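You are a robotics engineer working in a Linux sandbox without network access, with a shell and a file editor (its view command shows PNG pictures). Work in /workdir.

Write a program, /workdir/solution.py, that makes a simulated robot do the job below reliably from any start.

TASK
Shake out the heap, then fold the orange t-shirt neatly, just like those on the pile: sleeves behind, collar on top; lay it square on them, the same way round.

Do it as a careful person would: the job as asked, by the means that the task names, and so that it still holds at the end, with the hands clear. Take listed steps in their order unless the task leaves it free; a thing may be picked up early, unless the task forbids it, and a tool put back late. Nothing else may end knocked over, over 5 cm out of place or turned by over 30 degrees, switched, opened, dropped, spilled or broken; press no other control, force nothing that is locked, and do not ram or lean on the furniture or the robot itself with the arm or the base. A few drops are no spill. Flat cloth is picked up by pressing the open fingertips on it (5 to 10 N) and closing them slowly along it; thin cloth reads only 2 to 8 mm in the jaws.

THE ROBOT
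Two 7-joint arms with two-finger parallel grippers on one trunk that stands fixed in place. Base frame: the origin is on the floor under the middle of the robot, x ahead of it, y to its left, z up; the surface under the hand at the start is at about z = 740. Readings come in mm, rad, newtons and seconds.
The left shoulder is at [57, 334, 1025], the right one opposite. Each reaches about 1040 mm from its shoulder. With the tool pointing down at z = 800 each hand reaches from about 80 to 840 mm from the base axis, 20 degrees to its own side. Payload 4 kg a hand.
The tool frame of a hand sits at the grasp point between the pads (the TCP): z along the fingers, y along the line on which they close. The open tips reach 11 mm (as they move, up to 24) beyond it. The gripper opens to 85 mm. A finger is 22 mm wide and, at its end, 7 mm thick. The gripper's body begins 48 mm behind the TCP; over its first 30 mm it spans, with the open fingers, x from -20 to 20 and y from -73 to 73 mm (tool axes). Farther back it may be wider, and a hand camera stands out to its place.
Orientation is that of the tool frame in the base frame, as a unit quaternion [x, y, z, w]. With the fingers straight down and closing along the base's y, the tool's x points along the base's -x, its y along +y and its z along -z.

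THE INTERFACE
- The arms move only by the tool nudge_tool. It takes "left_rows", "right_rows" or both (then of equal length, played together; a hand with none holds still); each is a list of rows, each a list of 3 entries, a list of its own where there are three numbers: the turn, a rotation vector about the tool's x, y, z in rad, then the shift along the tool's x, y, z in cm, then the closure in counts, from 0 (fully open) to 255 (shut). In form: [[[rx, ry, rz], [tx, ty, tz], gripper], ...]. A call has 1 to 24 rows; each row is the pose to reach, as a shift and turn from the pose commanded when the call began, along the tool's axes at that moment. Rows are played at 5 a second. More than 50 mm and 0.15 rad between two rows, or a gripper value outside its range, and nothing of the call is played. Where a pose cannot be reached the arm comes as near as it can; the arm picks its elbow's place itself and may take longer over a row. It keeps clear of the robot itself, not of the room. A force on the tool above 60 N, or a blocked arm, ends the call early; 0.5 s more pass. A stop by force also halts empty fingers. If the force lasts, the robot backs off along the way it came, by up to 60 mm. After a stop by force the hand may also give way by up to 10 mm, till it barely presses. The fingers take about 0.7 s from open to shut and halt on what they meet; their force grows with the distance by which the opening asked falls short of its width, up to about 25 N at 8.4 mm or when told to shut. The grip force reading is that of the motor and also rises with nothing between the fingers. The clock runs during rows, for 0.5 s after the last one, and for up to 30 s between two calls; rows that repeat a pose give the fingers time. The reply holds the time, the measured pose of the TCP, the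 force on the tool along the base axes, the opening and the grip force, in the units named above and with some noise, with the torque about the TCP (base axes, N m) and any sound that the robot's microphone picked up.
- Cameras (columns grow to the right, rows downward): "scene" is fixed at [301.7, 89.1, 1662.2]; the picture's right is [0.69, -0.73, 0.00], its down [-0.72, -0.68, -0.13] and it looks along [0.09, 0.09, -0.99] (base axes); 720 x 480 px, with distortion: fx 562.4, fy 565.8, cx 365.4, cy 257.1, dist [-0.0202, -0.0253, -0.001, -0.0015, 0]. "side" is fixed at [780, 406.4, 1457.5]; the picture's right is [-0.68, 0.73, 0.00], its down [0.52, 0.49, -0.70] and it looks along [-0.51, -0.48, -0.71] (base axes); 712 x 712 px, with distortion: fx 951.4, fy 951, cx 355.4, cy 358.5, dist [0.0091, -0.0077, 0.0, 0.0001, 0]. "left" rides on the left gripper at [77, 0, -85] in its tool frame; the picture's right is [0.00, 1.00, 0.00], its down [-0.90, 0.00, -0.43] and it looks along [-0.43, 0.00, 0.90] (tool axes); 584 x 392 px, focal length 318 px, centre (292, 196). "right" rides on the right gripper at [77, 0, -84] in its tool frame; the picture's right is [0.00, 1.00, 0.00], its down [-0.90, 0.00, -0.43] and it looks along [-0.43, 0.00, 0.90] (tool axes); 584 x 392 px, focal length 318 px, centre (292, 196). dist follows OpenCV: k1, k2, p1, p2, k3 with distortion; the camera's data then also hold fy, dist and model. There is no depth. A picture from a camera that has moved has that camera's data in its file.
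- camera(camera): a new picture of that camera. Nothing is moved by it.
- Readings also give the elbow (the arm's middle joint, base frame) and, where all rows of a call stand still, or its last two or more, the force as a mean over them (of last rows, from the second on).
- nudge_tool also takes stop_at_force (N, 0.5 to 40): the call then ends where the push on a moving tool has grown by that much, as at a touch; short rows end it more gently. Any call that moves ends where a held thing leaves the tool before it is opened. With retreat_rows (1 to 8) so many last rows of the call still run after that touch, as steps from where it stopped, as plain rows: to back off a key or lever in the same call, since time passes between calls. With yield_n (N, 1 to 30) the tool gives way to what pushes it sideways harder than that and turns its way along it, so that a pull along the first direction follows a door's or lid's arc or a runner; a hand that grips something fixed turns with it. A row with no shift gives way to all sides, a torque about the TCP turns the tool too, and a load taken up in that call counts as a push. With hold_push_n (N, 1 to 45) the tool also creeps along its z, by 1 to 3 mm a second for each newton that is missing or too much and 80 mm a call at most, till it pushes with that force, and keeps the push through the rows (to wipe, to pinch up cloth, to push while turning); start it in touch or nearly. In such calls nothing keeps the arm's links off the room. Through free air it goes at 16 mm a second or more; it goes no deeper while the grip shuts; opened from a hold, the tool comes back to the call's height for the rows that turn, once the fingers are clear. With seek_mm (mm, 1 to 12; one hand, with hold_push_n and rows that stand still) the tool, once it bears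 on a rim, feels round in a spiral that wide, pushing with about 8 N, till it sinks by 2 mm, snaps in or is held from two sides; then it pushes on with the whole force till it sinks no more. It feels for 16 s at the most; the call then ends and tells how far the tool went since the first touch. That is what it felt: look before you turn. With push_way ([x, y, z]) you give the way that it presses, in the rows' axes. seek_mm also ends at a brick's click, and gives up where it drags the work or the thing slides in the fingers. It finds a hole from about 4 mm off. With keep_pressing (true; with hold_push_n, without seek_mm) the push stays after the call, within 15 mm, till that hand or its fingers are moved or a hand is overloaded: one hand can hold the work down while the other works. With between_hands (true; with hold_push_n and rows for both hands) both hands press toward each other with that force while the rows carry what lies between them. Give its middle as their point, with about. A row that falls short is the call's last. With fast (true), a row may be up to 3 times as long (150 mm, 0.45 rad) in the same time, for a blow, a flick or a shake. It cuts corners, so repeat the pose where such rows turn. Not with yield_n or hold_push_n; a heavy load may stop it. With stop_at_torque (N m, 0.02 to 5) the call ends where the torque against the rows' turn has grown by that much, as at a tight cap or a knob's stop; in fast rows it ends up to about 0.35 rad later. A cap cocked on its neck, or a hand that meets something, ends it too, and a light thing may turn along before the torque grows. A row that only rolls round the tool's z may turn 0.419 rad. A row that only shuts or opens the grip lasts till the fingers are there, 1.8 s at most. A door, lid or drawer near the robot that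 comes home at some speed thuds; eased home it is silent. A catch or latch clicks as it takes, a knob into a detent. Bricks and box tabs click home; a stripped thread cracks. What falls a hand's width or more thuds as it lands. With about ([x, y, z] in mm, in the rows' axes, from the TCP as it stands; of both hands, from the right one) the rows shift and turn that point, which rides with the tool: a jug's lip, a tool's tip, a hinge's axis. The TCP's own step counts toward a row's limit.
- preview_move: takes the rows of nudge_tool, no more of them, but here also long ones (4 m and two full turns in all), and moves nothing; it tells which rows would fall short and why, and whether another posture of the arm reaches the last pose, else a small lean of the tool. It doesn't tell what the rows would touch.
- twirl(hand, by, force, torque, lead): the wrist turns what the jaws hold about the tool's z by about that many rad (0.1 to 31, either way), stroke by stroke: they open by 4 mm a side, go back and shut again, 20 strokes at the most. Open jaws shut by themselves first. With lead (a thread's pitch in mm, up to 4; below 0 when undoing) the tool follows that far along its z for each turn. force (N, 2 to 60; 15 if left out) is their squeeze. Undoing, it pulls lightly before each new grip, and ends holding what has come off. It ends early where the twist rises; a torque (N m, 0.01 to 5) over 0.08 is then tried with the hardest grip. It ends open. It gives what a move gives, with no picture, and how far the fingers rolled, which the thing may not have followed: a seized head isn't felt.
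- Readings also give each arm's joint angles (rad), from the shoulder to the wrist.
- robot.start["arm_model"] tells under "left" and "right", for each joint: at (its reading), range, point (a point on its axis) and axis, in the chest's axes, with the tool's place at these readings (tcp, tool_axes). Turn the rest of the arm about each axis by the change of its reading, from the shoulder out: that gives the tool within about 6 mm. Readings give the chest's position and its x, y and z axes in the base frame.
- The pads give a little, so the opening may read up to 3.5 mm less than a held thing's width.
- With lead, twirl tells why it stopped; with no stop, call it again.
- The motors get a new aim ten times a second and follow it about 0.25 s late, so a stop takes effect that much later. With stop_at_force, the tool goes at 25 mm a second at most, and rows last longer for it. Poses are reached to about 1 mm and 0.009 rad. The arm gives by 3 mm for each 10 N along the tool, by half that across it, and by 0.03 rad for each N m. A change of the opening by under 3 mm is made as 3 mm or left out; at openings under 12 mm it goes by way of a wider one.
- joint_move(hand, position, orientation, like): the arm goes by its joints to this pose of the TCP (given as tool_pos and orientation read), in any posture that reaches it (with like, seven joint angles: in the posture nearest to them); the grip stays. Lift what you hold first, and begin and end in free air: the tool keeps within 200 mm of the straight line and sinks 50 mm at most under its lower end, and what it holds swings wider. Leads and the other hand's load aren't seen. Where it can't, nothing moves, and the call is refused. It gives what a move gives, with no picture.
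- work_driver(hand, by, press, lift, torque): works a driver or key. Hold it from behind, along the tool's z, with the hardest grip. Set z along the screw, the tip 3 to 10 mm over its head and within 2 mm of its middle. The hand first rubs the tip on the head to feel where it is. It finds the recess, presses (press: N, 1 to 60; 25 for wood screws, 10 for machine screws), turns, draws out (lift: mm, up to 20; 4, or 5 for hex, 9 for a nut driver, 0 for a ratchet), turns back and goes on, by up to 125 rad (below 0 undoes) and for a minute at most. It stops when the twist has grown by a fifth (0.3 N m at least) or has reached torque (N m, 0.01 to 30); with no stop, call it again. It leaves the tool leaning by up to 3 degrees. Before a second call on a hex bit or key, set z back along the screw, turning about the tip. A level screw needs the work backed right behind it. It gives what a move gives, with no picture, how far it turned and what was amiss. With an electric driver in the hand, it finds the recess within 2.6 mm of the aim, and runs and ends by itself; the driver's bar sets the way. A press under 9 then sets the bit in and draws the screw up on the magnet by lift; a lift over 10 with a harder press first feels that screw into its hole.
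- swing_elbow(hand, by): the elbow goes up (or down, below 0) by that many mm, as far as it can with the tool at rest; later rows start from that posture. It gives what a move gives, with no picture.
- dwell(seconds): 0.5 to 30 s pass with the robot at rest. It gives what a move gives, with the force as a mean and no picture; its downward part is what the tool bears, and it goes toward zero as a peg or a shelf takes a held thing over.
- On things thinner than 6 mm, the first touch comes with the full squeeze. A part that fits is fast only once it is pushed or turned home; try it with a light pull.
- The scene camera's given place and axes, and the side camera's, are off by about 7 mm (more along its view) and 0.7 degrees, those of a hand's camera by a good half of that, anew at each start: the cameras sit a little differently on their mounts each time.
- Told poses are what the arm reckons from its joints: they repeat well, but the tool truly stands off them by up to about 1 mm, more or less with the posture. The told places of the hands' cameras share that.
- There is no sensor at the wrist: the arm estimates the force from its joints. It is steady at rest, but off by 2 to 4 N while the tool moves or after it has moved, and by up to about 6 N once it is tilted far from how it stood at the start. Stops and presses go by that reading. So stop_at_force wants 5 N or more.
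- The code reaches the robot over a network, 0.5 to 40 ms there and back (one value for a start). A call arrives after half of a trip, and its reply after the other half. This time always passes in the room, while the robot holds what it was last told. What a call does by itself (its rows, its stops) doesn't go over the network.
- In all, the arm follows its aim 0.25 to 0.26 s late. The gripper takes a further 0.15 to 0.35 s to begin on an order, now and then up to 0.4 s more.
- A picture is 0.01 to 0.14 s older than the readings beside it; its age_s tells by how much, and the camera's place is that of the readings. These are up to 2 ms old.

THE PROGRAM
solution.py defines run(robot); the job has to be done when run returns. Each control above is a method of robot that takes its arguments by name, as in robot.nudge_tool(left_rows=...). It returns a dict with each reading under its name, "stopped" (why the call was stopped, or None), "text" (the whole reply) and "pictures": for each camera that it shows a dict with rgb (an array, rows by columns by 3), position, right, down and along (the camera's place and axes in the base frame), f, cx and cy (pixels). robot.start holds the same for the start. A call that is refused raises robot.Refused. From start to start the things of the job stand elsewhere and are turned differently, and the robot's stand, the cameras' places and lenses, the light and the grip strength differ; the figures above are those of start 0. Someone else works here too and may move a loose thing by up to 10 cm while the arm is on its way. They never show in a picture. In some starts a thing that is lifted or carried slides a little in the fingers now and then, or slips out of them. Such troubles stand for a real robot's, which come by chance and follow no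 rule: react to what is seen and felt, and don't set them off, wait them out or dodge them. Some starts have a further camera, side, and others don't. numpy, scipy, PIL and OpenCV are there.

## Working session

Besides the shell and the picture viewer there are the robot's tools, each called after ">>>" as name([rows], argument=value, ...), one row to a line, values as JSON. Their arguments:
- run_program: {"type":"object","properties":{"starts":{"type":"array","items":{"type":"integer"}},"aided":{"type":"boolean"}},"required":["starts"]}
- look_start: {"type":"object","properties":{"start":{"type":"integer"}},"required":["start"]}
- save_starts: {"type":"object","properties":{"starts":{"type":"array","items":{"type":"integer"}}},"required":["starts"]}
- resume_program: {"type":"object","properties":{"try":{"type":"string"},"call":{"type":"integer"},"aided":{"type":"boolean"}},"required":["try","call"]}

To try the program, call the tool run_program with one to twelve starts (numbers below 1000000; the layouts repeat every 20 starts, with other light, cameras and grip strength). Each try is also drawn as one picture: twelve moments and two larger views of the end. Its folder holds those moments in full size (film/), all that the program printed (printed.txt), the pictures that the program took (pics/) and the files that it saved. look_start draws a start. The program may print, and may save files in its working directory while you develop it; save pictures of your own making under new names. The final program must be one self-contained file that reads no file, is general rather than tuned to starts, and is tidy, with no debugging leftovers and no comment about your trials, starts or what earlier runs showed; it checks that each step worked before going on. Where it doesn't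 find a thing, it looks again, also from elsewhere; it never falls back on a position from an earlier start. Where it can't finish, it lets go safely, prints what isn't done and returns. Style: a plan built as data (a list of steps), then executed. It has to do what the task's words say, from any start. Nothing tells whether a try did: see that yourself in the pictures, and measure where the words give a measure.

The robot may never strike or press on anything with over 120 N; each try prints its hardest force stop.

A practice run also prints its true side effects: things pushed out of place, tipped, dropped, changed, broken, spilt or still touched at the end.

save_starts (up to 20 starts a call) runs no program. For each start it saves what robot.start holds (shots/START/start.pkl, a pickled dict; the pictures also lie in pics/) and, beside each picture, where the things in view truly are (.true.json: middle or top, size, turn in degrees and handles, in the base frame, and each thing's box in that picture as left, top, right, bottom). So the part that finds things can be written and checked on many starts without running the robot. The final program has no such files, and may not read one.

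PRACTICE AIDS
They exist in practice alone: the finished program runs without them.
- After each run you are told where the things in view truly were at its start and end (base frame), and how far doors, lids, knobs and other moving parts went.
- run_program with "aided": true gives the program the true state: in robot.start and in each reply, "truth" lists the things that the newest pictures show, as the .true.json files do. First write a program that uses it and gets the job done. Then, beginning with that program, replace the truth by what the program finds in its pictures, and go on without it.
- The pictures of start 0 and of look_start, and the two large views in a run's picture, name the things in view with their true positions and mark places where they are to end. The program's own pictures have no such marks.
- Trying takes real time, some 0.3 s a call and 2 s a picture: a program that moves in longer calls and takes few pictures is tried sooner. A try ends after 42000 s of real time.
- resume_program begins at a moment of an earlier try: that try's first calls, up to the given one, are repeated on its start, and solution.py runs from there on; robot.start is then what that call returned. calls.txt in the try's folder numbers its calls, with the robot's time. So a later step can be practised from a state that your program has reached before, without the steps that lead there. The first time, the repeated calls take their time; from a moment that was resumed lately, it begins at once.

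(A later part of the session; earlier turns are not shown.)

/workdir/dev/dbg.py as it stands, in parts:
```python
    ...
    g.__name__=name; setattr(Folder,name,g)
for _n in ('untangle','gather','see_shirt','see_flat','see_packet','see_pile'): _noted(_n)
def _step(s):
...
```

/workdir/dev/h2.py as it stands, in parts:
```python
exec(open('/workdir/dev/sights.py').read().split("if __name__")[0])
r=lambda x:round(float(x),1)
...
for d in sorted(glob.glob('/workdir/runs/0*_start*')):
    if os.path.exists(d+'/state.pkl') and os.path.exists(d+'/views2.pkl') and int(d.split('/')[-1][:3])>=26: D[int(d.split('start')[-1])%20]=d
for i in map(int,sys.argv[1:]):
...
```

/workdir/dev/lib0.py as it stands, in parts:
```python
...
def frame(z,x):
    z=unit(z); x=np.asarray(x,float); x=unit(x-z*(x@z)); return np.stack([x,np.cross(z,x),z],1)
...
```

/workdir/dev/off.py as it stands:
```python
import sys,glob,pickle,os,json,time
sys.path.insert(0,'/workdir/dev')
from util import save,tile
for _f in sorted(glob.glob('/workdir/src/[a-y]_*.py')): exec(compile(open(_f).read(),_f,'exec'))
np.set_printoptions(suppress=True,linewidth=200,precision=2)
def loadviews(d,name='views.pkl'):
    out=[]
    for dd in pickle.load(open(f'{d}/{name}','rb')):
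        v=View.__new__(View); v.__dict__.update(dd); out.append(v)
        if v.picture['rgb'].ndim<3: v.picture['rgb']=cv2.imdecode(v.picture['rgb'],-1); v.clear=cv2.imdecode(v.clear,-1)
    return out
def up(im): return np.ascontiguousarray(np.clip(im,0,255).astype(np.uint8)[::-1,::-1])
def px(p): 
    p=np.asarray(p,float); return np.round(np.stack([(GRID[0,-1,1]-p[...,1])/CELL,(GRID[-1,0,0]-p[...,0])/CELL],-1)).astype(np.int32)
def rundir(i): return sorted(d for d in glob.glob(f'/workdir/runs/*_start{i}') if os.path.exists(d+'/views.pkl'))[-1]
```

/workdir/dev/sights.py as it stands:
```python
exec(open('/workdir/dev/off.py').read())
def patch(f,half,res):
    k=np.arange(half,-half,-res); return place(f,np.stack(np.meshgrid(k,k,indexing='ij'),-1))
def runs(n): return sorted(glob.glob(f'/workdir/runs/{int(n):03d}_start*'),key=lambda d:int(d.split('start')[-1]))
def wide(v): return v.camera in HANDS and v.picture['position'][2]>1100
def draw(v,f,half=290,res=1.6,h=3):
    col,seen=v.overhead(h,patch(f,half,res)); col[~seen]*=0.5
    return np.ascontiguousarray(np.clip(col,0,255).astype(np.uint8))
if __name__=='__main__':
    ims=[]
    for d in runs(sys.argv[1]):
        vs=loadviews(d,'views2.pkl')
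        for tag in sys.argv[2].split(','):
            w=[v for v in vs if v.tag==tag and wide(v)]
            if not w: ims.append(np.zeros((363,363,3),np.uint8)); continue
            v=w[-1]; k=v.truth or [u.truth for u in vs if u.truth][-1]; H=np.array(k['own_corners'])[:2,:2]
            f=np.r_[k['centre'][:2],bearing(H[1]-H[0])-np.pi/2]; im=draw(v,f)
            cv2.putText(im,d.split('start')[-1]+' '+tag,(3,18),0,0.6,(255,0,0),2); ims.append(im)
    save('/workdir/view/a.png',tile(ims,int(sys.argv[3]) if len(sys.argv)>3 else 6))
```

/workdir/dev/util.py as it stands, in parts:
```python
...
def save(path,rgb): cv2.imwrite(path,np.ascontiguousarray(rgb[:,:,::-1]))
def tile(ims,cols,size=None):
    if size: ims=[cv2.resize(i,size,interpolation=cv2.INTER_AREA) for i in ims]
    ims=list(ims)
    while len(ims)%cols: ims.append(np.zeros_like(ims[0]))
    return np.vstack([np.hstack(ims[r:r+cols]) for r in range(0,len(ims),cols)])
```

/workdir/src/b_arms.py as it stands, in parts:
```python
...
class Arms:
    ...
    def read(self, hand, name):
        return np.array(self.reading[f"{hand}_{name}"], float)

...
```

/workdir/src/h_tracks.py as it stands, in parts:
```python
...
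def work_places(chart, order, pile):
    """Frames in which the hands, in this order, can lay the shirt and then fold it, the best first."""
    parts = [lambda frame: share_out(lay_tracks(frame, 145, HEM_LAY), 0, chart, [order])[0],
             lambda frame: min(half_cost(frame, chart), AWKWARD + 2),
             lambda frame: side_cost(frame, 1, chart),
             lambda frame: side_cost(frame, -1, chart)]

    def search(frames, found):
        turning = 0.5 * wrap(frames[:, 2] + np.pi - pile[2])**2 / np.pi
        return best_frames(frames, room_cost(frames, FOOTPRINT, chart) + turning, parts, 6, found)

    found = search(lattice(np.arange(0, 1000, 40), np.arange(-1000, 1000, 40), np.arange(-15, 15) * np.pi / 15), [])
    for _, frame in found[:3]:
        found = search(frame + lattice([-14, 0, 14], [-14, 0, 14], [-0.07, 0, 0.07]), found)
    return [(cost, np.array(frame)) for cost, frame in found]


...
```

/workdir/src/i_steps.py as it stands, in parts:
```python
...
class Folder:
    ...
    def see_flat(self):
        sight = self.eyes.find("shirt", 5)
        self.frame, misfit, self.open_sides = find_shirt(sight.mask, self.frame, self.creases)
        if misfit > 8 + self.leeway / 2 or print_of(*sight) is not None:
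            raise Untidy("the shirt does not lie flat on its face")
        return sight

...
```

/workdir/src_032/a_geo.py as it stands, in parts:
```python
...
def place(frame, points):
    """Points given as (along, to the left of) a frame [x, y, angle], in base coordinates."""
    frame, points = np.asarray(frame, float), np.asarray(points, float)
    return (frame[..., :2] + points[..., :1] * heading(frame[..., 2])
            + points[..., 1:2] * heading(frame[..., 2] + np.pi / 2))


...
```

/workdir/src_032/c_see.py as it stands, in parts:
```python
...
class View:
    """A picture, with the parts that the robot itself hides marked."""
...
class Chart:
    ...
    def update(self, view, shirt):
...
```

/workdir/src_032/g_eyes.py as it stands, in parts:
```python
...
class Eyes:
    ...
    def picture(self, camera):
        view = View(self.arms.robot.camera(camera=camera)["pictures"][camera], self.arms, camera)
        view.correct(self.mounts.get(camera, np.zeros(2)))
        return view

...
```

>>> run_program(starts=[80,81,82,83,84,85,86,87,88,89,90,94], aided=true)

```text
start 80: the program ran to its end; ended at 312 s after 46 calls; force stops 0; side effects: none; picture: runs/033_start80/film.png
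truly, at the start (base frame, mm): small orange t-shirt middle [448.0, 87.0, 772.0], its own corners (two of the hem, then the upper outer ends) [[527.0, 84.0, 741.0], [454.0, 83.0, 741.0], [408.0, 190.0, 741.0], [496.0, 5.0, 741.0]], the middle of its top edge [366.0, 118.0, 745.0], 20% lying open; squeezer cone middle [451.0, 319.0, 773.0], turned -87.0 degrees; pip ring middle [538.0, 324.0, 759.0], turned -87.0 degrees; squeezer beaker middle [490.0, 425.0, 787.0], turned -87.0 degrees; squeezer cover middle [641.0, 326.0, 785.0], turned -87.0 degrees; squeezer board middle [553.0, 381.0, 746.0], turned -87.0 degrees; squeezer strainer middle [615.0, 437.0, 765.0], turned -87.0 degrees; folded teal t-shirt middle [460.0, -328.0, 783.0], turned -82.0 degrees; folded blue t-shirt middle [472.0, -320.0, 762.0], turned -85.0 degrees; linen board middle [465.0, -322.0, 746.0], turned -84.0 degrees
truly, at the end (base frame, mm): small orange t-shirt middle [448.0, 87.0, 772.0], its own corners (two of the hem, then the upper outer ends) [[527.0, 84.0, 741.0], [454.0, 83.0, 741.0], [408.0, 190.0, 741.0], [496.0, 5.0, 741.0]], the middle of its top edge [366.0, 118.0, 745.0], 20% lying open; squeezer beaker middle [490.0, 425.0, 787.0], turned -87.0 degrees; folded teal t-shirt middle [460.0, -328.0, 783.0], turned -82.0 degrees; squeezer cone middle [451.0, 319.0, 773.0], turned -87.0 degrees; folded blue t-shirt middle [472.0, -320.0, 762.0], turned -85.0 degrees; linen board middle [465.0, -322.0, 746.0], turned -84.0 degrees; pip ring middle [538.0, 324.0, 759.0], turned -87.0 degrees; squeezer board middle [553.0, 381.0, 746.0], turned -87.0 degrees; squeezer strainer middle [615.0, 437.0, 765.0], turned -87.0 degrees; squeezer cover middle [641.0, 326.0, 785.0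], turned -87.0 degrees

start 81: the program ran to its end; ended at 390 s after 142 calls; force stops 0; side effects: none; picture: runs/033_start81/film.png
truly, at the start (base frame, mm): small orange t-shirt middle [632.0, 192.0, 772.0], its own corners (two of the hem, then the upper outer ends) [[711.0, 202.0, 741.0], [639.0, 189.0, 741.0], [575.0, 287.0, 741.0], [692.0, 119.0, 741.0]], the middle of its top edge [546.0, 209.0, 745.0], 20% lying open; folded teal t-shirt middle [718.0, -331.0, 783.0], turned -104.0 degrees; folded blue t-shirt middle [727.0, -327.0, 762.0], turned -106.0 degrees; linen board middle [724.0, -327.0, 746.0], turned -105.0 degrees; squeezer cone middle [658.0, 415.0, 773.0], turned -84.0 degrees
truly, at the end (base frame, mm): small orange t-shirt middle [700.0, -336.0, 808.0], its own corners (two of the hem, then the upper outer ends) [[783.0, -310.0, 803.0], [741.0, -434.0, 796.0], [683.0, -413.0, 833.0], [753.0, -289.0, 803.0]], the middle of its top edge [821.0, -357.0, 795.0], 28% lying open; squeezer cone middle [658.0, 415.0, 773.0], turned -84.0 degrees

start 82: the program ran to its end; ended at 1016 s after 403 calls; force stops 0; side effects: none; picture: runs/033_start82/film.png
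truly, at the start (base frame, mm): small orange t-shirt middle [651.0, 142.0, 772.0], its own corners (two of the hem, then the upper outer ends) [[729.0, 158.0, 741.0], [658.0, 140.0, 741.0], [589.0, 233.0, 741.0], [716.0, 74.0, 741.0]], the middle of its top edge [565.0, 154.0, 745.0], 21% lying open; squeezer cone middle [623.0, 419.0, 773.0], turned -83.0 degrees; squeezer beaker middle [655.0, 528.0, 787.0], turned -83.0 degrees; pip ring middle [710.0, 429.0, 759.0], turned -83.0 degrees; squeezer board middle [721.0, 487.0, 746.0], turned -83.0 degrees; squeezer cover middle [812.0, 438.0, 785.0], turned -83.0 degrees; squeezer strainer middle [779.0, 548.0, 765.0], turned -83.0 degrees; folded teal t-shirt middle [692.0, -222.0, 783.0], turned -113.0 degrees; folded blue t-shirt middle [700.0, -218.0, 762.0], turned -116.0 degrees
truly, at the end (base frame, mm): small orange t-shirt middle [681.0, -221.0, 809.0], its own corners (two of the hem, then the upper outer ends) [[757.0, -217.0, 802.0], [708.0, -299.0, 814.0], [675.0, -316.0, 827.0], [749.0, -143.0, 804.0]], the middle of its top edge [784.0, -257.0, 795.0], 28% lying open; squeezer cone middle [623.0, 419.0, 773.0], turned -83.0 degrees; squeezer beaker middle [655.0, 528.0, 787.0], turned -83.0 degrees

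start 83: the program ran to its end; ended at 357 s after 141 calls; force stops 0; side effects: none; picture: runs/033_start83/film.png
truly, at the start (base frame, mm): small orange t-shirt middle [605.0, 123.0, 772.0], its own corners (two of the hem, then the upper outer ends) [[677.0, 157.0, 741.0], [613.0, 122.0, 741.0], [522.0, 195.0, 741.0], [685.0, 73.0, 741.0]], the middle of its top edge [519.0, 112.0, 745.0], 20% lying open; folded teal t-shirt middle [549.0, -294.0, 783.0], turned -68.0 degrees; folded blue t-shirt middle [557.0, -287.0, 762.0], turned -71.0 degrees; linen board middle [552.0, -288.0, 746.0], turned -70.0 degrees; squeezer cone middle [568.0, 357.0, 773.0], turned -91.0 degrees; pip ring middle [655.0, 355.0, 759.0], turned -91.0 degrees; squeezer beaker middle [616.0, 460.0, 787.0], turned -91.0 degrees; squeezer cover middle [758.0, 349.0, 785.0], turned -91.0 degrees; squeezer board middle [674.0, 411.0, 746.0], turned -91.0 degrees
truly, at the end (base frame, mm): small orange t-shirt middle [539.0, -296.0, 807.0], its own corners (two of the hem, then the upper outer ends) [[591.0, -243.0, 803.0], [620.0, -299.0, 804.0], [573.0, -311.0, 805.0], [545.0, -233.0, 807.0]], the middle of its top edge [641.0, -267.0, 796.0], 29% lying open; folded teal t-shirt middle [549.0, -294.0, 783.0], turned -68.0 degrees; squeezer cone middle [568.0, 357.0, 773.0], turned -91.0 degrees; squeezer beaker middle [616.0, 460.0, 787.0], turned -91.0 degrees; folded blue t-shirt middle [557.0, -287.0, 762.0], turned -71.0 degrees; linen board middle [552.0, -288.0, 746.0], turned -70.0 degrees; pip ring middle [655.0, 355.0, 759.0], turned -91.0 degrees

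start 84: the program ran to its end; ended at 334 s after 133 calls; force stops 0; side effects: none; picture: runs/033_start84/film.png
truly, at the start (base frame, mm): small orange t-shirt middle [501.0, 235.0, 772.0], its own corners (two of the hem, then the upper outer ends) [[580.0, 227.0, 741.0], [507.0, 231.0, 741.0], [468.0, 340.0, 741.0], [543.0, 151.0, 741.0]], the middle of its top edge [422.0, 271.0, 745.0], 21% lying open; squeezer cone middle [508.0, 462.0, 773.0], turned -91.0 degrees; pip ring middle [595.0, 462.0, 759.0], turned -91.0 degrees; squeezer beaker middle [553.0, 566.0, 787.0], turned -91.0 degrees; squeezer cover middle [697.0, 457.0, 785.0], turned -91.0 degrees; folded teal t-shirt middle [492.0, -275.0, 783.0], turned -105.0 degrees; squeezer board middle [613.0, 518.0, 746.0], turned -91.0 degrees; folded blue t-shirt middle [502.0, -275.0, 762.0], turned -108.0 degrees; linen board middle [498.0, -272.0, 746.0], turned -106.0 degrees; squeezer strainer middle [679.0, 570.0, 765.0], turned -91.0 degrees
truly, at the end (base frame, mm): small orange t-shirt middle [489.0, -284.0, 807.0], its own corners (two of the hem, then the upper outer ends) [[573.0, -270.0, 803.0], [549.0, -330.0, 801.0], [501.0, -357.0, 816.0], [526.0, -248.0, 811.0]], the middle of its top edge [597.0, -321.0, 795.0], 28% lying open; folded teal t-shirt middle [492.0, -275.0, 783.0], turned -105.0 degrees; folded blue t-shirt middle [502.0, -275.0, 762.0], turned -108.0 degrees; pip ring middle [595.0, 462.0, 759.0], turned -91.0 degrees; linen board middle [498.0, -272.0, 746.0], turned -106.0 degrees; squeezer board middle [613.0, 518.0, 746.0], turned -91.0 degrees

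start 85: the program ran to its end; ended at 332 s after 132 calls; force stops 0; side effects: none; picture: runs/033_start85/film.png
truly, at the start (base frame, mm): small orange t-shirt middle [390.0, -582.0, 772.0], its own corners (two of the hem, then the upper outer ends) [[459.0, -622.0, 741.0], [394.0, -589.0, 741.0], [403.0, -473.0, 741.0], [394.0, -677.0, 741.0]], the middle of its top edge [333.0, -517.0, 745.0], 20% lying open; squeezer cone middle [641.0, -393.0, 773.0], turned -140.0 degrees; squeezer cover middle [759.0, -542.0, 785.0], turned -140.0 degrees; pip ring middle [697.0, -460.0, 759.0], turned -140.0 degrees; squeezer board middle [751.0, -438.0, 746.0], turned -140.0 degrees; squeezer beaker middle [750.0, -361.0, 787.0], turned -140.0 degrees; squeezer strainer middle [834.0, -455.0, 765.0], turned -140.0 degrees
truly, at the end (base frame, mm): small orange t-shirt middle [100.0, -826.0, 808.0], its own corners (two of the hem, then the upper outer ends) [[173.0, -832.0, 804.0], [129.0, -879.0, 805.0], [87.0, -893.0, 812.0], [130.0, -798.0, 811.0]], the middle of its top edge [195.0, -886.0, 795.0], 27% lying open; squeezer cone middle [641.0, -393.0, 773.0], turned -140.0 degrees

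start 86: the program ran to its end; ended at 291 s after 127 calls; force stops 0; side effects: none; picture: runs/033_start86/film.png
truly, at the start (base frame, mm): small orange t-shirt middle [605.0, -478.0, 772.0], its own corners (two of the hem, then the upper outer ends) [[656.0, -539.0, 741.0], [606.0, -485.0, 741.0], [655.0, -379.0, 741.0], [576.0, -568.0, 741.0]], the middle of its top edge [573.0, -397.0, 745.0], 21% lying open; folded teal t-shirt middle [365.0, -734.0, 783.0], turned -128.0 degrees; folded blue t-shirt middle [377.0, -737.0, 762.0], turned -131.0 degrees; linen board middle [372.0, -733.0, 746.0], turned -129.0 degrees
truly, at the end (base frame, mm): small orange t-shirt middle [349.0, -724.0, 808.0], its own corners (two of the hem, then the upper outer ends) [[438.0, -751.0, 803.0], [385.0, -796.0, 803.0], [319.0, -811.0, 815.0], [337.0, -629.0, 803.0]], the middle of its top edge [450.0, -794.0, 795.0], 27% lying open; folded teal t-shirt middle [365.0, -734.0, 783.0], turned -128.0 degrees; folded blue t-shirt middle [377.0, -737.0, 762.0], turned -131.0 degrees

start 87: the program ran to its end; ended at 2541 s after 969 calls; force stops 2, the hardest at 79 N; side effects: none; picture: runs/033_start87/film.png
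truly, at the start (base frame, mm): small orange t-shirt middle [392.0, -386.0, 772.0], its own corners (two of the hem, then the upper outer ends) [[465.0, -417.0, 741.0], [397.0, -393.0, 741.0], [391.0, -276.0, 741.0], [407.0, -480.0, 741.0]], the middle of its top edge [327.0, -329.0, 745.0], 21% lying open; squeezer beaker middle [475.0, 9.0, 787.0], turned -91.0 degrees; squeezer cone middle [428.0, -94.0, 773.0], turned -91.0 degrees; folded teal t-shirt middle [361.0, -743.0, 783.0], turned -90.0 degrees; folded blue t-shirt middle [371.0, -740.0, 762.0], turned -93.0 degrees; linen board middle [366.0, -739.0, 746.0], turned -91.0 degrees; pip ring middle [515.0, -96.0, 759.0], turned -91.0 degrees; squeezer board middle [534.0, -41.0, 746.0], turned -91.0 degrees; squeezer strainer middle [600.0, 11.0, 765.0], turned -91.0 degrees; squeezer cover middle [618.0, -103.0, 785.0], turned -91.0 degrees
truly, at the end (base frame, mm): small orange t-shirt middle [347.0, -743.0, 809.0], its own corners (two of the hem, then the upper outer ends) [[411.0, -649.0, 801.0], [418.0, -756.0, 802.0], [386.0, -728.0, 801.0], [375.0, -801.0, 807.0]], the middle of its top edge [454.0, -745.0, 800.0], 25% lying open; folded teal t-shirt middle [361.0, -744.0, 783.0], turned -90.0 degrees

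start 88: the program ran to its end; ended at 1568 s after 493 calls; force stops 0; side effects: none; picture: runs/033_start88/film.png
truly, at the start (base frame, mm): small orange t-shirt middle [539.0, 15.0, 772.0], its own corners (two of the hem, then the upper outer ends) [[617.0, 3.0, 741.0], [545.0, 11.0, 741.0], [511.0, 122.0, 741.0], [577.0, -71.0, 741.0]], the middle of its top edge [461.0, 55.0, 745.0], 21% lying open; squeezer cone middle [581.0, 266.0, 773.0], turned -91.0 degrees; pip ring middle [668.0, 264.0, 759.0], turned -91.0 degrees; squeezer beaker middle [628.0, 369.0, 787.0], turned -91.0 degrees; folded teal t-shirt middle [566.0, -448.0, 783.0], turned -118.0 degrees; squeezer board middle [687.0, 319.0, 746.0], turned -91.0 degrees
truly, at the end (base frame, mm): small orange t-shirt middle [559.0, -443.0, 809.0], its own corners (two of the hem, then the upper outer ends) [[655.0, -422.0, 802.0], [594.0, -515.0, 802.0], [552.0, -519.0, 810.0], [610.0, -391.0, 811.0]], the middle of its top edge [662.0, -493.0, 795.0], 27% lying open; folded teal t-shirt middle [566.0, -448.0, 783.0], turned -118.0 degrees; folded blue t-shirt middle [575.0, -444.0, 762.0], turned -120.0 degrees; linen board middle [573.0, -446.0, 746.0], turned -119.0 degrees; squeezer beaker middle [628.0, 369.0, 787.0], turned -91.0 degrees; squeezer cone middle [581.0, 266.0, 773.0], turned -91.0 degrees

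start 89: the program ran to its end; ended at 286 s after 122 calls; force stops 0; side effects: none; picture: runs/033_start89/film.png
truly, at the start (base frame, mm): small orange t-shirt middle [525.0, -381.0, 772.0], its own corners (two of the hem, then the upper outer ends) [[600.0, -358.0, 741.0], [532.0, -383.0, 741.0], [453.0, -298.0, 741.0], [597.0, -443.0, 741.0]], the middle of its top edge [438.0, -380.0, 745.0], 21% lying open; squeezer beaker middle [586.0, -21.0, 787.0], turned -87.0 degrees; squeezer cone middle [546.0, -127.0, 773.0], turned -87.0 degrees; pip ring middle [633.0, -122.0, 759.0], turned -87.0 degrees; squeezer board middle [648.0, -66.0, 746.0], turned -87.0 degrees; squeezer cover middle [736.0, -121.0, 785.0], turned -87.0 degrees; squeezer strainer middle [711.0, -9.0, 765.0], turned -87.0 degrees; folded teal t-shirt middle [575.0, -848.0, 783.0], turned -74.0 degrees; folded blue t-shirt middle [585.0, -835.0, 762.0], turned -77.0 degrees; linen board middle [579.0, -842.0, 746.0], turned -75.0 degrees
truly, at the end (base frame, mm): small orange t-shirt middle [567.0, -860.0, 809.0], its own corners (two of the hem, then the upper outer ends) [[633.0, -803.0, 803.0], [628.0, -856.0, 803.0], [623.0, -880.0, 809.0], [545.0, -815.0, 803.0]], the middle of its top edge [672.0, -834.0, 796.0], 26% lying open

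start 90: the program ran to its end; ended at 2267 s after 720 calls; force stops 1, the hardest at 86 N; side effects: none; picture: runs/033_start90/film.png
truly, at the start (base frame, mm): small orange t-shirt middle [572.0, -113.0, 772.0], its own corners (two of the hem, then the upper outer ends) [[650.0, -128.0, 741.0], [578.0, -118.0, 741.0], [548.0, -5.0, 741.0], [607.0, -201.0, 741.0]], the middle of its top edge [496.0, -70.0, 745.0], 21% lying open; squeezer cone middle [600.0, 202.0, 773.0], turned -96.0 degrees; squeezer beaker middle [655.0, 301.0, 787.0], turned -96.0 degrees; pip ring middle [686.0, 193.0, 759.0], turned -96.0 degrees; folded teal t-shirt middle [498.0, -463.0, 783.0], turned -92.0 degrees
truly, at the end (base frame, mm): small orange t-shirt middle [518.0, -97.0, 747.0], its own corners (two of the hem, then the upper outer ends) [[784.0, -118.0, 753.0], [582.0, -309.0, 744.0], [356.0, -202.0, 742.0], [556.0, 113.0, 748.0]], the middle of its top edge [402.0, -14.0, 742.0], 84% lying open; folded teal t-shirt middle [511.0, -441.0, 783.0], turned -94.0 degrees; folded blue t-shirt middle [521.0, -438.0, 762.0], turned -97.0 degrees; linen board middle [516.0, -437.0, 746.0], turned -95.0 degrees; squeezer beaker middle [655.0, 301.0, 787.0], turned -96.0 degrees

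start 94: the program ran to its end; ended at 353 s after 149 calls; force stops 0; side effects: none; picture: runs/033_start94/film.png
truly, at the start (base frame, mm): small orange t-shirt middle [570.0, -464.0, 772.0], its own corners (two of the hem, then the upper outer ends) [[649.0, -453.0, 741.0], [577.0, -467.0, 741.0], [513.0, -370.0, 741.0], [631.0, -536.0, 741.0]], the middle of its top edge [485.0, -448.0, 745.0], 21% lying open; squeezer cone middle [590.0, -172.0, 773.0], turned -96.0 degrees; squeezer beaker middle [646.0, -73.0, 787.0], turned -96.0 degrees; pip ring middle [677.0, -181.0, 759.0], turned -96.0 degrees
truly, at the end (base frame, mm): small orange t-shirt middle [516.0, -837.0, 807.0], its own corners (two of the hem, then the upper outer ends) [[615.0, -818.0, 800.0], [580.0, -881.0, 801.0], [521.0, -893.0, 808.0], [563.0, -801.0, 811.0]], the middle of its top edge [611.0, -893.0, 795.0], 27% lying open
```

```bash
cd /workdir; python dev/brief.py 33 | sed 's/the shirt //g; s/does not lie flat on its face/notflat/g; s/: it found no way there; nothing moved//g' | cut -c1-900
```

```text
80 | |shake **the arms have no way to lift the shirt** |shake **the arms have no way to lift the shirt** |shake **the arms have no way to lift the shirt** |shake **the arms have no way to lift the shirt** |shake **the arms have no way to lift the shirt** |shake **the arms have no way to lift the shirt** |shake **the arms have no way to lift the shirt** |shake **the arms have no way to lift the shirt** |shake **the arms have no way to lift the shirt** |shake **the arms have no way to lift the shirt** |shake **the arms have no way to lift the shirt** |shake **the arms have no way to lift the shirt** |shake **the arms have no way to lift the shirt**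 |shake **the arms have no way to lift the shirt** |shake **the arms have no way to lift the shirt** |shake **the arms have no way to lift the shirt** |shake **the arms have no way to lift the shirt** |shake **the arms have no way to lift the shi
81 | |shake c6.9 w4.0/3.2 |spread hem 2.2 c8.1 w4.7/4.0 |side m2.5 w3.6/4.0 |corner m2.7 |side m2.6 w3.6/4.3 |corner m2.3 |make_room m2.3 [-7,-11,-21] c3.2 |half m2.8 [-7,-9,-21] c1.6 w6.5/7.2 |line_up [-23,-35,-9,-11,-9] c2.5 |pile c0.6 w10.1 |stand_back [-25,-19,-19,-6,-19,-16] on pile [ 1. -3.] 3.6
82 | |shake c7.8 w4.0/4.0 |spread hem 1.9 **the corners of the hem cannot be had** |shake hem 1.8 c3.7 w4.0/4.3 |spread hem 2.7 c9.6 w4.3/4.0 |side m4.7 w4.0/3.1 |corner m2.5 |side m2.6 w3.1/4.3 |corner m2.0 |make_room m1.8 [-11,-15,-21] c7.4 |half m1.9 [-11,-14,-19] c6.4 w4.3/4.3 |line_up [-16,-37,-7,-12,-23] c2.7 |pile c0.7 w8.7 |stand_back [4,-12,-19,0,-5,3] on pile [ 4. 13.] 16.6 **is too long or too short** |shake hem 11.6 untangle gather c4.6 w1.6 hem 9.0 untangle c-2.1 w3.7/3.7 hem 8.7 untangle c-4.0 w4.3/4.3 hem 7.9 untangle c-2.8 w4.0/6.5 hem 2.1 c4.3 w3.1/4.7 |spread hem 1.6 **the corners of the hem cannot be had** |shake hem 1.4 c4.6 w4.0/4.7 |spread hem 1.9 **the corners of the hem cannot be had** |shake hem 1.7 c4.4 w4.0/5.3 |spread hem 1.5 c9.5 w5.6/3.1 |side m3.7 **notflat** |shake hem 1.8 c5.7 w4.7/5.3 |spread hem 1.5 c3.9 w3.1/3.1 |side m3.3 w2.8/4.7 |corner m2.6 |side m
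83 | |shake c6.6 w3.2/4.7 |spread hem 2.8 c8.9 w3.2/4.3 |side m2.0 w4.0/2.9 |corner m1.7 |side m1.7 w2.9/4.3 |corner m1.7 |make_room m1.8 [-17,-13,-16] c5.2 |half m2.1 [-18,-15,-15] c4.7 w4.3/4.0 |line_up [-20,-22,-21,-11,-21] c0.9 |pile c0.5 w6.8 |stand_back [-22,-15,-27,-11,-23,-19] on pile [-1. -0.] 0.2
84 | |shake c2.4 w3.9/3.9 |spread hem 1.6 c2.6 w3.5/3.5 |side m2.3 w3.1/3.9 |corner m2.7 |side m2.6 w3.5/3.5 |corner m2.6 |make_room m2.6 [-16,-13,-23] |half m2.6 [-17,-14,-22] c1.0 w6.6/5.9 |line_up [-22,-26,-17,-13,-23] c1.0 |pile c0.5 w9.0 |stand_back [-21,-20,-17,-8,-19,-11] on pile [ 9. -9.] -2.2
85 | |shake c10.1 w4.0/4.4 |spread hem 1.5 c14.4 w3.3/4.0 |side m1.9 c0.2 w4.0 |corner m1.9 c0.7 w2.4 |side m2.5 w3.3/3.5 |corner m3.4 |make_room m3.4 [-7,-13,-17] c5.0 |half m3.3 [-7,-12,-19] c2.3 w4.0/3.5 |line_up [-10,-34,-5,-10,-23] c1.6 |pile c0.6 w8.8 |stand_back [-19,-26,-18,-12,-23,-18] on pile [-4. -1.] -2.1
86 | |shake c10.1 w3.3/4.5 |spread hem 3.2 c12.7 w3.6/3.3 |side m4.5 c1.0 w4.8 |corner m3.5 c0.2 w3.3 |side m3.7 w3.6/3.9 |corner m4.3 |make_room m4.4 [-13,-12,-23] c8.8 |half m4.2 [-13,-15,-23] c2.7 w3.9/4.5 |line_up [-25,-25,-17,-10,-23] c1.4 |pile c0.5 w62.1/9.3 |stand_back [-23,-14,-25,-7,-23,-17] on pile [1. 1.] 0.7
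87 | |shake c7.8 w4.4/5.9 |spread hem 2.1 c11.2 w3.3/3.7 |side m1.9 !move None {'left': 27, 'right': 1} !move a hand fell short {'left': 129, 'right': 84} w38.1/38.1 **the fingers did not get down on the cloth: a hand fell short** !move None {'right': 58} |side m1.8 !move None {'left': 66, 'right': 82} w38.1/38.5 **the fingers did not get down on the cloth: a hand fell short** !move None {'left': 85, 'right': 74} |side m1.8 w4.1/4.8 |corner m2.7 |side m2.6 w3.7/5.2 |corner m1.8 |make_room m1.8 [-15,-14,-18] c3.0 |half m1.7 [-13,-13,-20] c2.3 **the right arm found no way** |half m1.8 [-14,-14,-18] c2.4 **the right arm found no way** |half m1.9 [-13,-13,-18] c2.4 **the right arm found no way** |shake hem 9.0 untangle c-4.7 w5.2/4.8 hem 9.3 untangle c-4.1 w4.1/4.4 hem 3.6 c4.9 w3.7/4.4 |spread hem 1.7 c11.1 w3.7/4.1 |side m2.5 !move None {'left': 30, 'right': 1} !move a hand fell short {'le
88 | |shake c5.7 w2.9/4.8 |spread hem 3.5 **the corners of the hem cannot be had** |shake hem 4.0 c8.2 w4.5/4.5 |spread hem 2.1 c8.5 w4.0/4.5 |side m4.1 w3.5/3.2 |corner m3.6 |side m3.6 w3.5/4.0 |corner m3.6 |make_room m4.0 [-17,-14,-18] c2.5 |half m4.3 [-17,-13,-19] c1.7 w3.2/7.2 |line_up [-25,-17,-29,-13,3] **has its collar off the middle** |shake hem 11.5 untangle gather c1.8 w4.0 hem 10.4 untangle c-2.8 w2.4/3.5 hem 4.7 c6.7 w5.1/5.1 |spread hem 7.9 **does not lie on its face with its hem open** |shake hem 7.8 untangle c-1.8 w2.4/3.5 hem 8.9 untangle c-1.6 w4.5/4.0 hem 2.3 untangle c-3.9 w4.0/3.2 hem 2.4 untangle c-0.7 w4.0/3.5 hem 1.5 untangle c-4.1 w3.2/4.0 hem 2.1 untangle c-0.9 w4.5/4.5 !move a hand fell short {'left': 448, 'right': 394} **the cloth did not come along: a hand fell short** !move a hand fell short {'left': 145, 'right': 111} !move a hand fell short {'left': 130, 'r
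89 | |shake c8.7 w4.4/4.4 |spread hem 1.9 c10.7 w3.6/3.6 |side m3.3 c0.7 w3.2 |corner m2.0 c0.2 w2.0 |side m2.4 w2.9/4.8 |corner m3.0 |make_room m3.0 [-6,-11,-18] |half m2.9 [-7,-11,-18] c2.4 w4.4/6.8 |line_up [-16,-30,-13,-11,-19] c0.2 |pile c0.5 w7.5 |stand_back [-24,-9,-27,-6,-17,-3] on pile [  2. -10.] -0.9
90 | |shake c6.4 w3.6/3.9 |spread hem 1.6 c8.2 w2.9/3.9 |side m3.0 w4.4/4.4 |corner m3.2 |side m3.2 w3.1/3.1 |corner m3.0 |make_room m2.9 [-8,-14,-18] |half m3.0 [-7,-13,-19] c1.6 w3.1/3.9 |line_up **the front of the folded shirt does not show** |shake hem 12.7 untangle gather c2.2 w1.6 !move stopped in row 3 (right hand): the held thing left the tool {'right': 593} **the cloth did not come along: stopped in row 3 (right hand): the held thing left the tool; the commanded pose ** |shake hem 12.6 untangle c1.5 w6.0/4.4 hem 11.1 untangle c0.7 w3.9/3.6 hem 7.2 untangle c-1.3 w4.7/3.6 hem 9.3 untangle c-1.5 w2.9/3.9 hem 7.1 untangle c-2.5 w1.6/4.4 !move None {'left': 28, 'right': 8} hem 8.0 untangle c0.6 w38.0/3.1 **the fingers took no cloth** |shake hem 8.5 untangle c0.2 w2.3/3.6 hem 10.1 untangle c-1.6 w3.6/3.1 hem 8.6 untangle c-2.9 !move stopped in row 5 (left hand): the arm was blocked (
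94 | |shake c11.2 w4.5/4.5 |spread hem 1.8 **the corners of the hem cannot be had** |shake hem 1.9 c8.6 w4.8/4.5 |spread hem 1.6 c14.7 w3.3/4.8 |side m4.6 c0.2 w2.4 |corner m5.2 c0.2 w2.7 |side m3.6 w2.4/4.5 |corner m3.1 |make_room m3.0 [-4,-11,-16] c6.5 |half m2.8 [-5,-10,-19] c6.1 w3.9/4.5 |line_up [-19,-32,-14,-12,-7] c0.9 |pile c0.5 w10.5 |stand_back [-16,-21,-22,-11,-1,-15] on pile [ 2. -7.] -1.5
```

```bash
cd /workdir && cat > dev/pk.py <<'E'
exec(open('/workdir/dev/sights.py').read().split("if __name__")[0])
# usage: pk.py runs starts|all tags cols : first look of each of these steps, in the found frame
ims=[]; N=int(os.environ.get('N',280))
for n in sys.argv[1].split(','):
  for d in runs(n):
    s=d.split('start')[-1]
    if sys.argv[2]!='all' and s not in sys.argv[2].split(','): continue
    vs=pickle.load(open(d+'/views2.pkl','rb'))
    for tag in sys.argv[3].split(','):
        w=[v for v in vs if v['tag']==tag and v['look'] and v['look']!='see_pile']
        if not w: continue
        v=View.__new__(View); v.__dict__.update(w[0]); v.picture['rgb']=cv2.imdecode(v.picture['rgb'],-1); v.clear=cv2.imdecode(v.clear,-1)
        if v.look=='see_packet': h=66 if tag=='stand_back' else 12; half=165; f=v.pile if h>60 else v.frame
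        else: h=5; half=250 if v.look=='see_flat' else 330; f=np.r_[place(v.frame,(215,0)),v.frame[2]]
        im=np.ascontiguousarray(draw(v,f,half,2*half/N,h)[:N,:N]); k=N/2/half
        if h>60: cv2.rectangle(im,(int(N/2-94.5*k),int(N/2-114*k)),(int(N/2+94.5*k),int(N/2+114*k)),(0,0,255),1)
        cv2.putText(im,s,(3,18),0,0.6,(255,0,0),2); ims.append(im)
save('/workdir/view/a.png',tile(ims,int(sys.argv[4])))
E
N=270 python dev/pk.py 33 81,82,88,89,90,94,84 fold_in_half,line_up,stand_back 7
```

```text
(no output)
```

View /workdir/view/a.png

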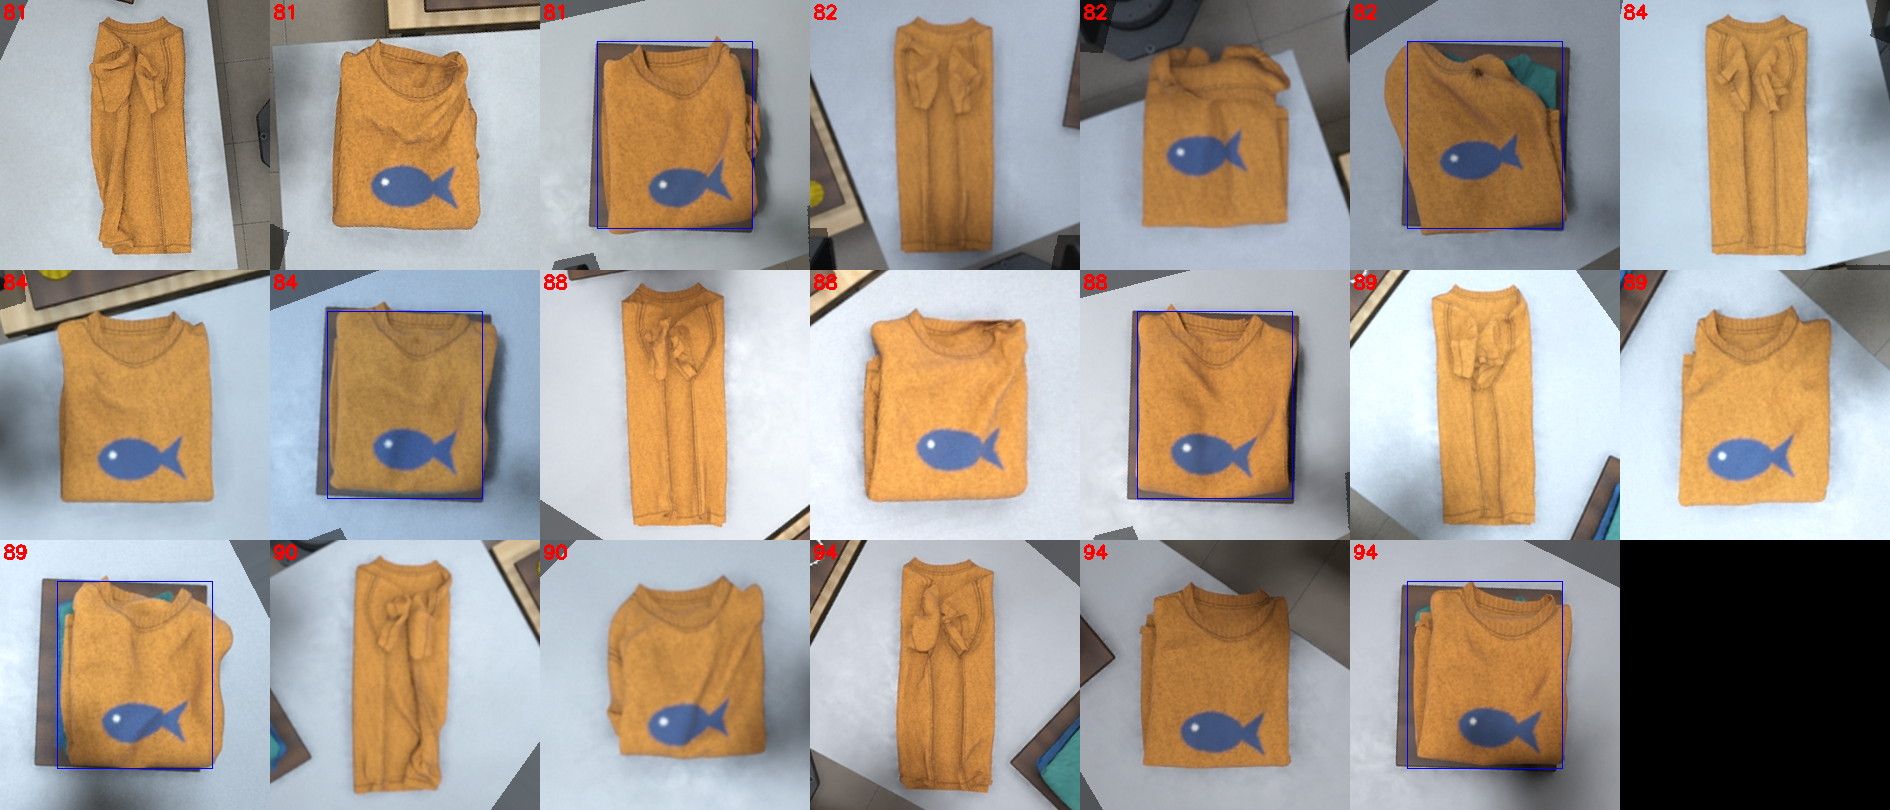

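```bash
cd /workdir && awk '/== make_room/{f=1} f{print} /== lay_on_pile/{exit}' runs/033_start82/log.txt | cut -c1-200; echo; awk '/== fold_side/{f=1} f{print} /== shake_out/{if(f)exit}' runs/033_start87/log.txt | grep -v "^flat\|NOTE" | cut -c1-220 | head -48
```

```text
== make_room
flat [472.37  82.11   0.14] 1.8682305 [] L [76. 81. 85. 86. 90. 89. 90. 90.] R [82. 82. 80. 83. 85. 84. 85. 85.]
NOTE [-11,-15,-21]
cost 7.4 slide the shirt {'left': (array([809., 131.]), array([-0.52,  0.  ,  0.  ,  0.45])), 'right': (array([561.,  95.]), array([1.05, 0.3 , 0.  , 0.45]))} [457.1  207.41  -0.26]
[122] approach t 329.0 l p[809 131 854] F[0.2, 0.7, 0.1] w76.0 r p[562  95 853] F[0.0, 0.2, 1.7] w75.3
[ 18] press t 330.5 l p[810 131 749] F[-1.6, 0.1, 6.7] w76.3 r p[562  95 747] F[0.5, -1.0, 3.9] w75.6
[ 27] carry t 331.8 l p[788 122 747] F[2.0, 0.7, 8.1] w77.2 r p[545 184 748] F[1.8, -1.6, 6.6] w76.0
[ 31] let_go t 333.9 l p[784 121 896] F[1.0, 0.5, -0.1] w85.2 r p[544 184 899] F[1.0, 0.7, -0.2] w84.9
== fold_in_half
flat [458.29 209.89  -0.26] 1.990253 [] L [78. 80. 83. 86. 89. 88. 91. 91.] R [84. 84. 86. 87. 86. 84. 86. 84.]
NOTE [-11,-14,-19]
cost 6.4 fold the shirt in half {'left': (array([869., 174.]), array([-0.79,  0.  ,  1.  ,  0.45])), 'right': (array([835.,  46.]), array([-0.52,  0.3 ,  0.  ,  0.45]))}
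[ 29] approach t 347.3 l p[868 173 856] F[1.3, 0.4, 0.0] w44.0 r p[835  46 859] F[2.1, 0.6, 2.4] w44.3
[ 15] press t 349.0 l p[870 173 751] F[-0.6, 1.5, 5.5] w44.0 r p[836  46 750] F[1.0, -0.5, 3.8] w45.0
[ 67] pinch t 351.9 l p[848 178 749] F[1.3, 0.4, 6.6] w4.3 r p[815  51 751] F[2.2, 1.7, 4.6] w4.3
[ 89] carry t 356.8 l p[469 273 758] F[1.0, -1.2, 1.8] w4.0 r p[436 143 764] F[2.3, 1.7, 1.1] w4.3
[ 31] let_go t 358.9 l p[435 282 888] F[0.7, -0.1, -0.8] w22.0 r p[401 153 893] F[2.4, -0.4, -0.3] w22.3
== line_up
NOTE [-16,-37,-7,-12,-23]
cost 2.7 slide the folded shirt {'right': (array([487., 198.]), array([0., 0., 0., 0.]))} [798.91  45.8    5.89]
[ 63] approach t 394.7 l p[ 380  430 1080] F[0.2, 0.8, 0.7] w85.2 r p[487 198 853] F[0.1, 0.0, -0.2] w76.3
[ 13] press t 396.2 l p[ 380  430 1080] F[0.1, 0.8, 0.7] w85.2 r p[486 199 747] F[-0.8, -1.3, 5.4] w76.9
[119] carry t 404.0 l p[ 380  430 1080] F[1.3, 0.4, -0.4] w85.2 r p[799  46 751] F[0.6, 0.7, 5.1] w77.2
[ 25] let_go t 406.1 l p[ 380  430 1080] F[1.3, 0.7, -0.4] w85.2 r p[798  45 903] F[0.7, 0.7, -0.3] w85.2
== lay_on_pile

== fold_side
   !move None {'left': 27, 'right': 1}  [ 1.12  1.17 -0.56  0.72  0.84  0.72 -0.45] [ 2.31 -1.14  2.12  0.87  0.82  1.48 -0.04]
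[ 32] approach t 146.6 l p[ 333 -515  870] F[1.7, 1.6, 0.5] w38.5 r p[ 643 -610  851] F[-0.6, -1.1, -1.4] w38.1
   !move a hand fell short {'left': 129, 'right': 84}  [ 1.13  1.17 -0.56  0.72  0.84  0.72 -0.46] [ 2.3  -1.17  2.12  0.92  0.84  1.42 -0.06]
[  3] press t 147.7 l p[ 332 -515  868] F[1.1, 2.3, 2.1] w38.1 r p[ 642 -610  825] F[-1.8, -1.0, -1.0] w38.1
[  0] pinch t 147.7 l p[ 332 -515  868] F[1.1, 2.3, 2.1] w38.1 r p[ 642 -610  825] F[-1.8, -1.0, -1.0] w38.1
While about to fold the first sleeve behind: the fingers did not get down on the cloth: a hand fell short
   !move None {'right': 58}  [ 2.31 -1.19  1.74  0.74  1.11  1.73 -0.09]
[  5] let_go t 150.5 l p[ 332 -516  867] F[1.2, 1.8, 1.1] w38.5 r p[ 643 -609  917] F[-1.3, -1.4, -1.5] w41.1
== fold_side
[ 28] approach t 167.3 l p[ 335 -533  857] F[1.0, 1.6, 1.4] w38.1 r p[ 643 -608  851] F[-1.2, -0.7, -1.3] w38.5
   !move None {'left': 66, 'right': 82}  [ 1.36  1.19  0.21  0.79 -0.14  0.43 -0.04] [ 2.25 -1.38  1.56  0.91  1.36  1.68 -0.2 ]
[  7] press t 170.6 l p[ 333 -531  812] F[1.3, 0.8, 2.0] w38.1 r p[ 644 -608  823] F[-1.8, -1.7, -1.1] w38.5
[  0] pinch t 170.6 l p[ 333 -531  812] F[1.3, 0.8, 2.0] w38.1 r p[ 644 -608  823] F[-1.8, -1.7, -1.1] w38.5
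While about to fold the first sleeve behind: the fingers did not get down on the cloth: a hand fell short
   !move None {'left': 85, 'right': 74}  [ 1.36  1.12  0.22  0.74 -0.14  0.55 -0.05] [ 2.3  -1.28  1.54  0.78  1.31  1.79 -0.14]
[  5] let_go t 173.1 l p[ 334 -532  878] F[0.5, 2.6, 0.6] w40.7 r p[ 644 -608  899] F[-0.7, 0.2, -1.7] w41.1
== fold_side
[ 20] approach t 186.7 l p[ 334 -532  856] F[0.6, 0.3, 0.9] w37.7 r p[ 643 -610  851] F[-1.4, -0.8, -0.5] w38.5
[ 13] press t 188.5 l p[ 334 -532  748] F[1.1, 0.4, 4.1] w38.1 r p[ 643 -610  742] F[-2.6, -0.8, 0.3] w38.5
[ 50] pinch t 191.4 l p[ 337 -513  747] F[1.9, 0.1, 3.6] w4.1 r p[ 646 -590  742] F[-1.5, -1.6, 1.1] w4.8
[ 39] carry t 193.6 l p[ 350 -432  755] F[1.5, -0.6, 2.6] w4.1 r p[ 665 -476  757] F[-0.2, -1.9, -1.2] w4.8
[ 31] let_go t 195.7 l p[ 354 -408  890] F[1.7, 1.0, 0.7] w21.8 r p[ 668 -453  893] F[0.3, -1.3, -1.4] w21.8
== fold_corner
== fold_side
[ 27] approach t 210.6 l p[ 378 -235  850] F[1.1, 0.1, 1.9] w38.1 r p[ 697 -263  851] F[-1.0, -0.4, -1.3] w38.5
[ 15] press t 212.3 l p[ 379 -235  742] F[1.8, 0.1, 1.4] w38.1 r p[ 697 -261  743] F[-1.3, -0.3, 3.7] w38.5
[ 63] pinch t 215.7 l p[ 375 -254  742] F[0.2, 1.1, 2.9] w3.7 r p[ 694 -280  744] F[0.4, 0.2, 4.3] w5.2
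[ 39] carry t 218.0 l p[ 364 -321  751] F[2.0, 1.0, 1.2] w2.2 r p[ 669 -413  754] F[-1.9, -0.5, -0.5] w4.8
[ 25] let_go t 220.8 l p[ 359 -344  893] F[0.4, 0.1, -1.2] w22.6 r p[ 666 -436  893] F[-1.6, -0.1, -0.5] w21.5
== fold_corner
== make_room
cost 3.0 slide the shirt {'left': (array([ 419., -392.]), array([-1.57,  0.  ,  0.  ,  0.45])), 'right': (array([ 665., -437.]), array([0.26, 0.  , 0.  , 0.45]))} [ 252.42 -501.21    0.22]
[ 89] approach t 264.4 l p[ 418 -393  856] F[0.7, 1.5, 0.9] w77.3 r p[ 666 -437  851] F[-0.5, -1.8, -0.9] w76.2
[ 24] press t 266.5 l p[ 420 -392  748] F[1.8, 0.8, 4.3] w77.0 r p[ 666 -436  746] F[-1.6, -0.6, 6.0] w77.7
[ 33] carry t 268.0 l p[ 341 -481  748] F[2.4, 2.1, 4.5] w77.0 r p[ 587 -429  743] F[1.8, -2.1, 9.7] w78.8
[ 34] let_go t 271.0 l p[ 341 -481  902] F[0.7, 0.5, 0.4] w85.1 r p[ 584 -428  894] F[-1.4, -0.5, -1.5] w84.7
== fold_in_half
cost 2.3 fold the shirt in half {'left': (array([ 639., -356.]), array([-2.88,  0.  ,  1.  ,  0.45])), 'right': (array([ 665., -486.]), array([-3.14, -0.3 ,  0.  ,  0.45]))}
   !move None {'right': 42} fast [ 2.59 -1.23  1.94  0.13  0.95  2.04 -0.94]
   !move None {'right': 72} fast [ 2.5  -1.23  1.92  0.13  1.02  2.02 -0.75]
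[ 30] approach t 290.8 l p[ 636 -187  922] F[1.8, -0.1, 0.7] w44.4 r p[ 627 -627  942] F[-1.0, -0.2, -1.9] w44.4
While about to fold it in half, collar on top: the right arm found no way: it found no way there; nothing moved
== fold_in_half
cost 2.4 fold the shirt in half {'left': (array([ 638., -357.]), array([-2.88,  0.  ,  1.  ,  0.45])), 'right': (array([ 664., -487.]), array([-3.14, -0.3 ,  0.  ,  0.45]))}
   !move None {'right': 40} fast [ 2.6  -1.24  1.97  0.11  0.94  2.05 -0.93]
   !move None {'right': 71} fast [ 2.48 -1.23  1.9   0.18  1.02  2.   -0.78]
[ 35] approach t 312.5 l p[ 640 -187  924] F[1.6, -0.2, 1.0] w44.0 r p[ 627 -627  942] F[-1.7, -0.7, -1.8] w44.4
```

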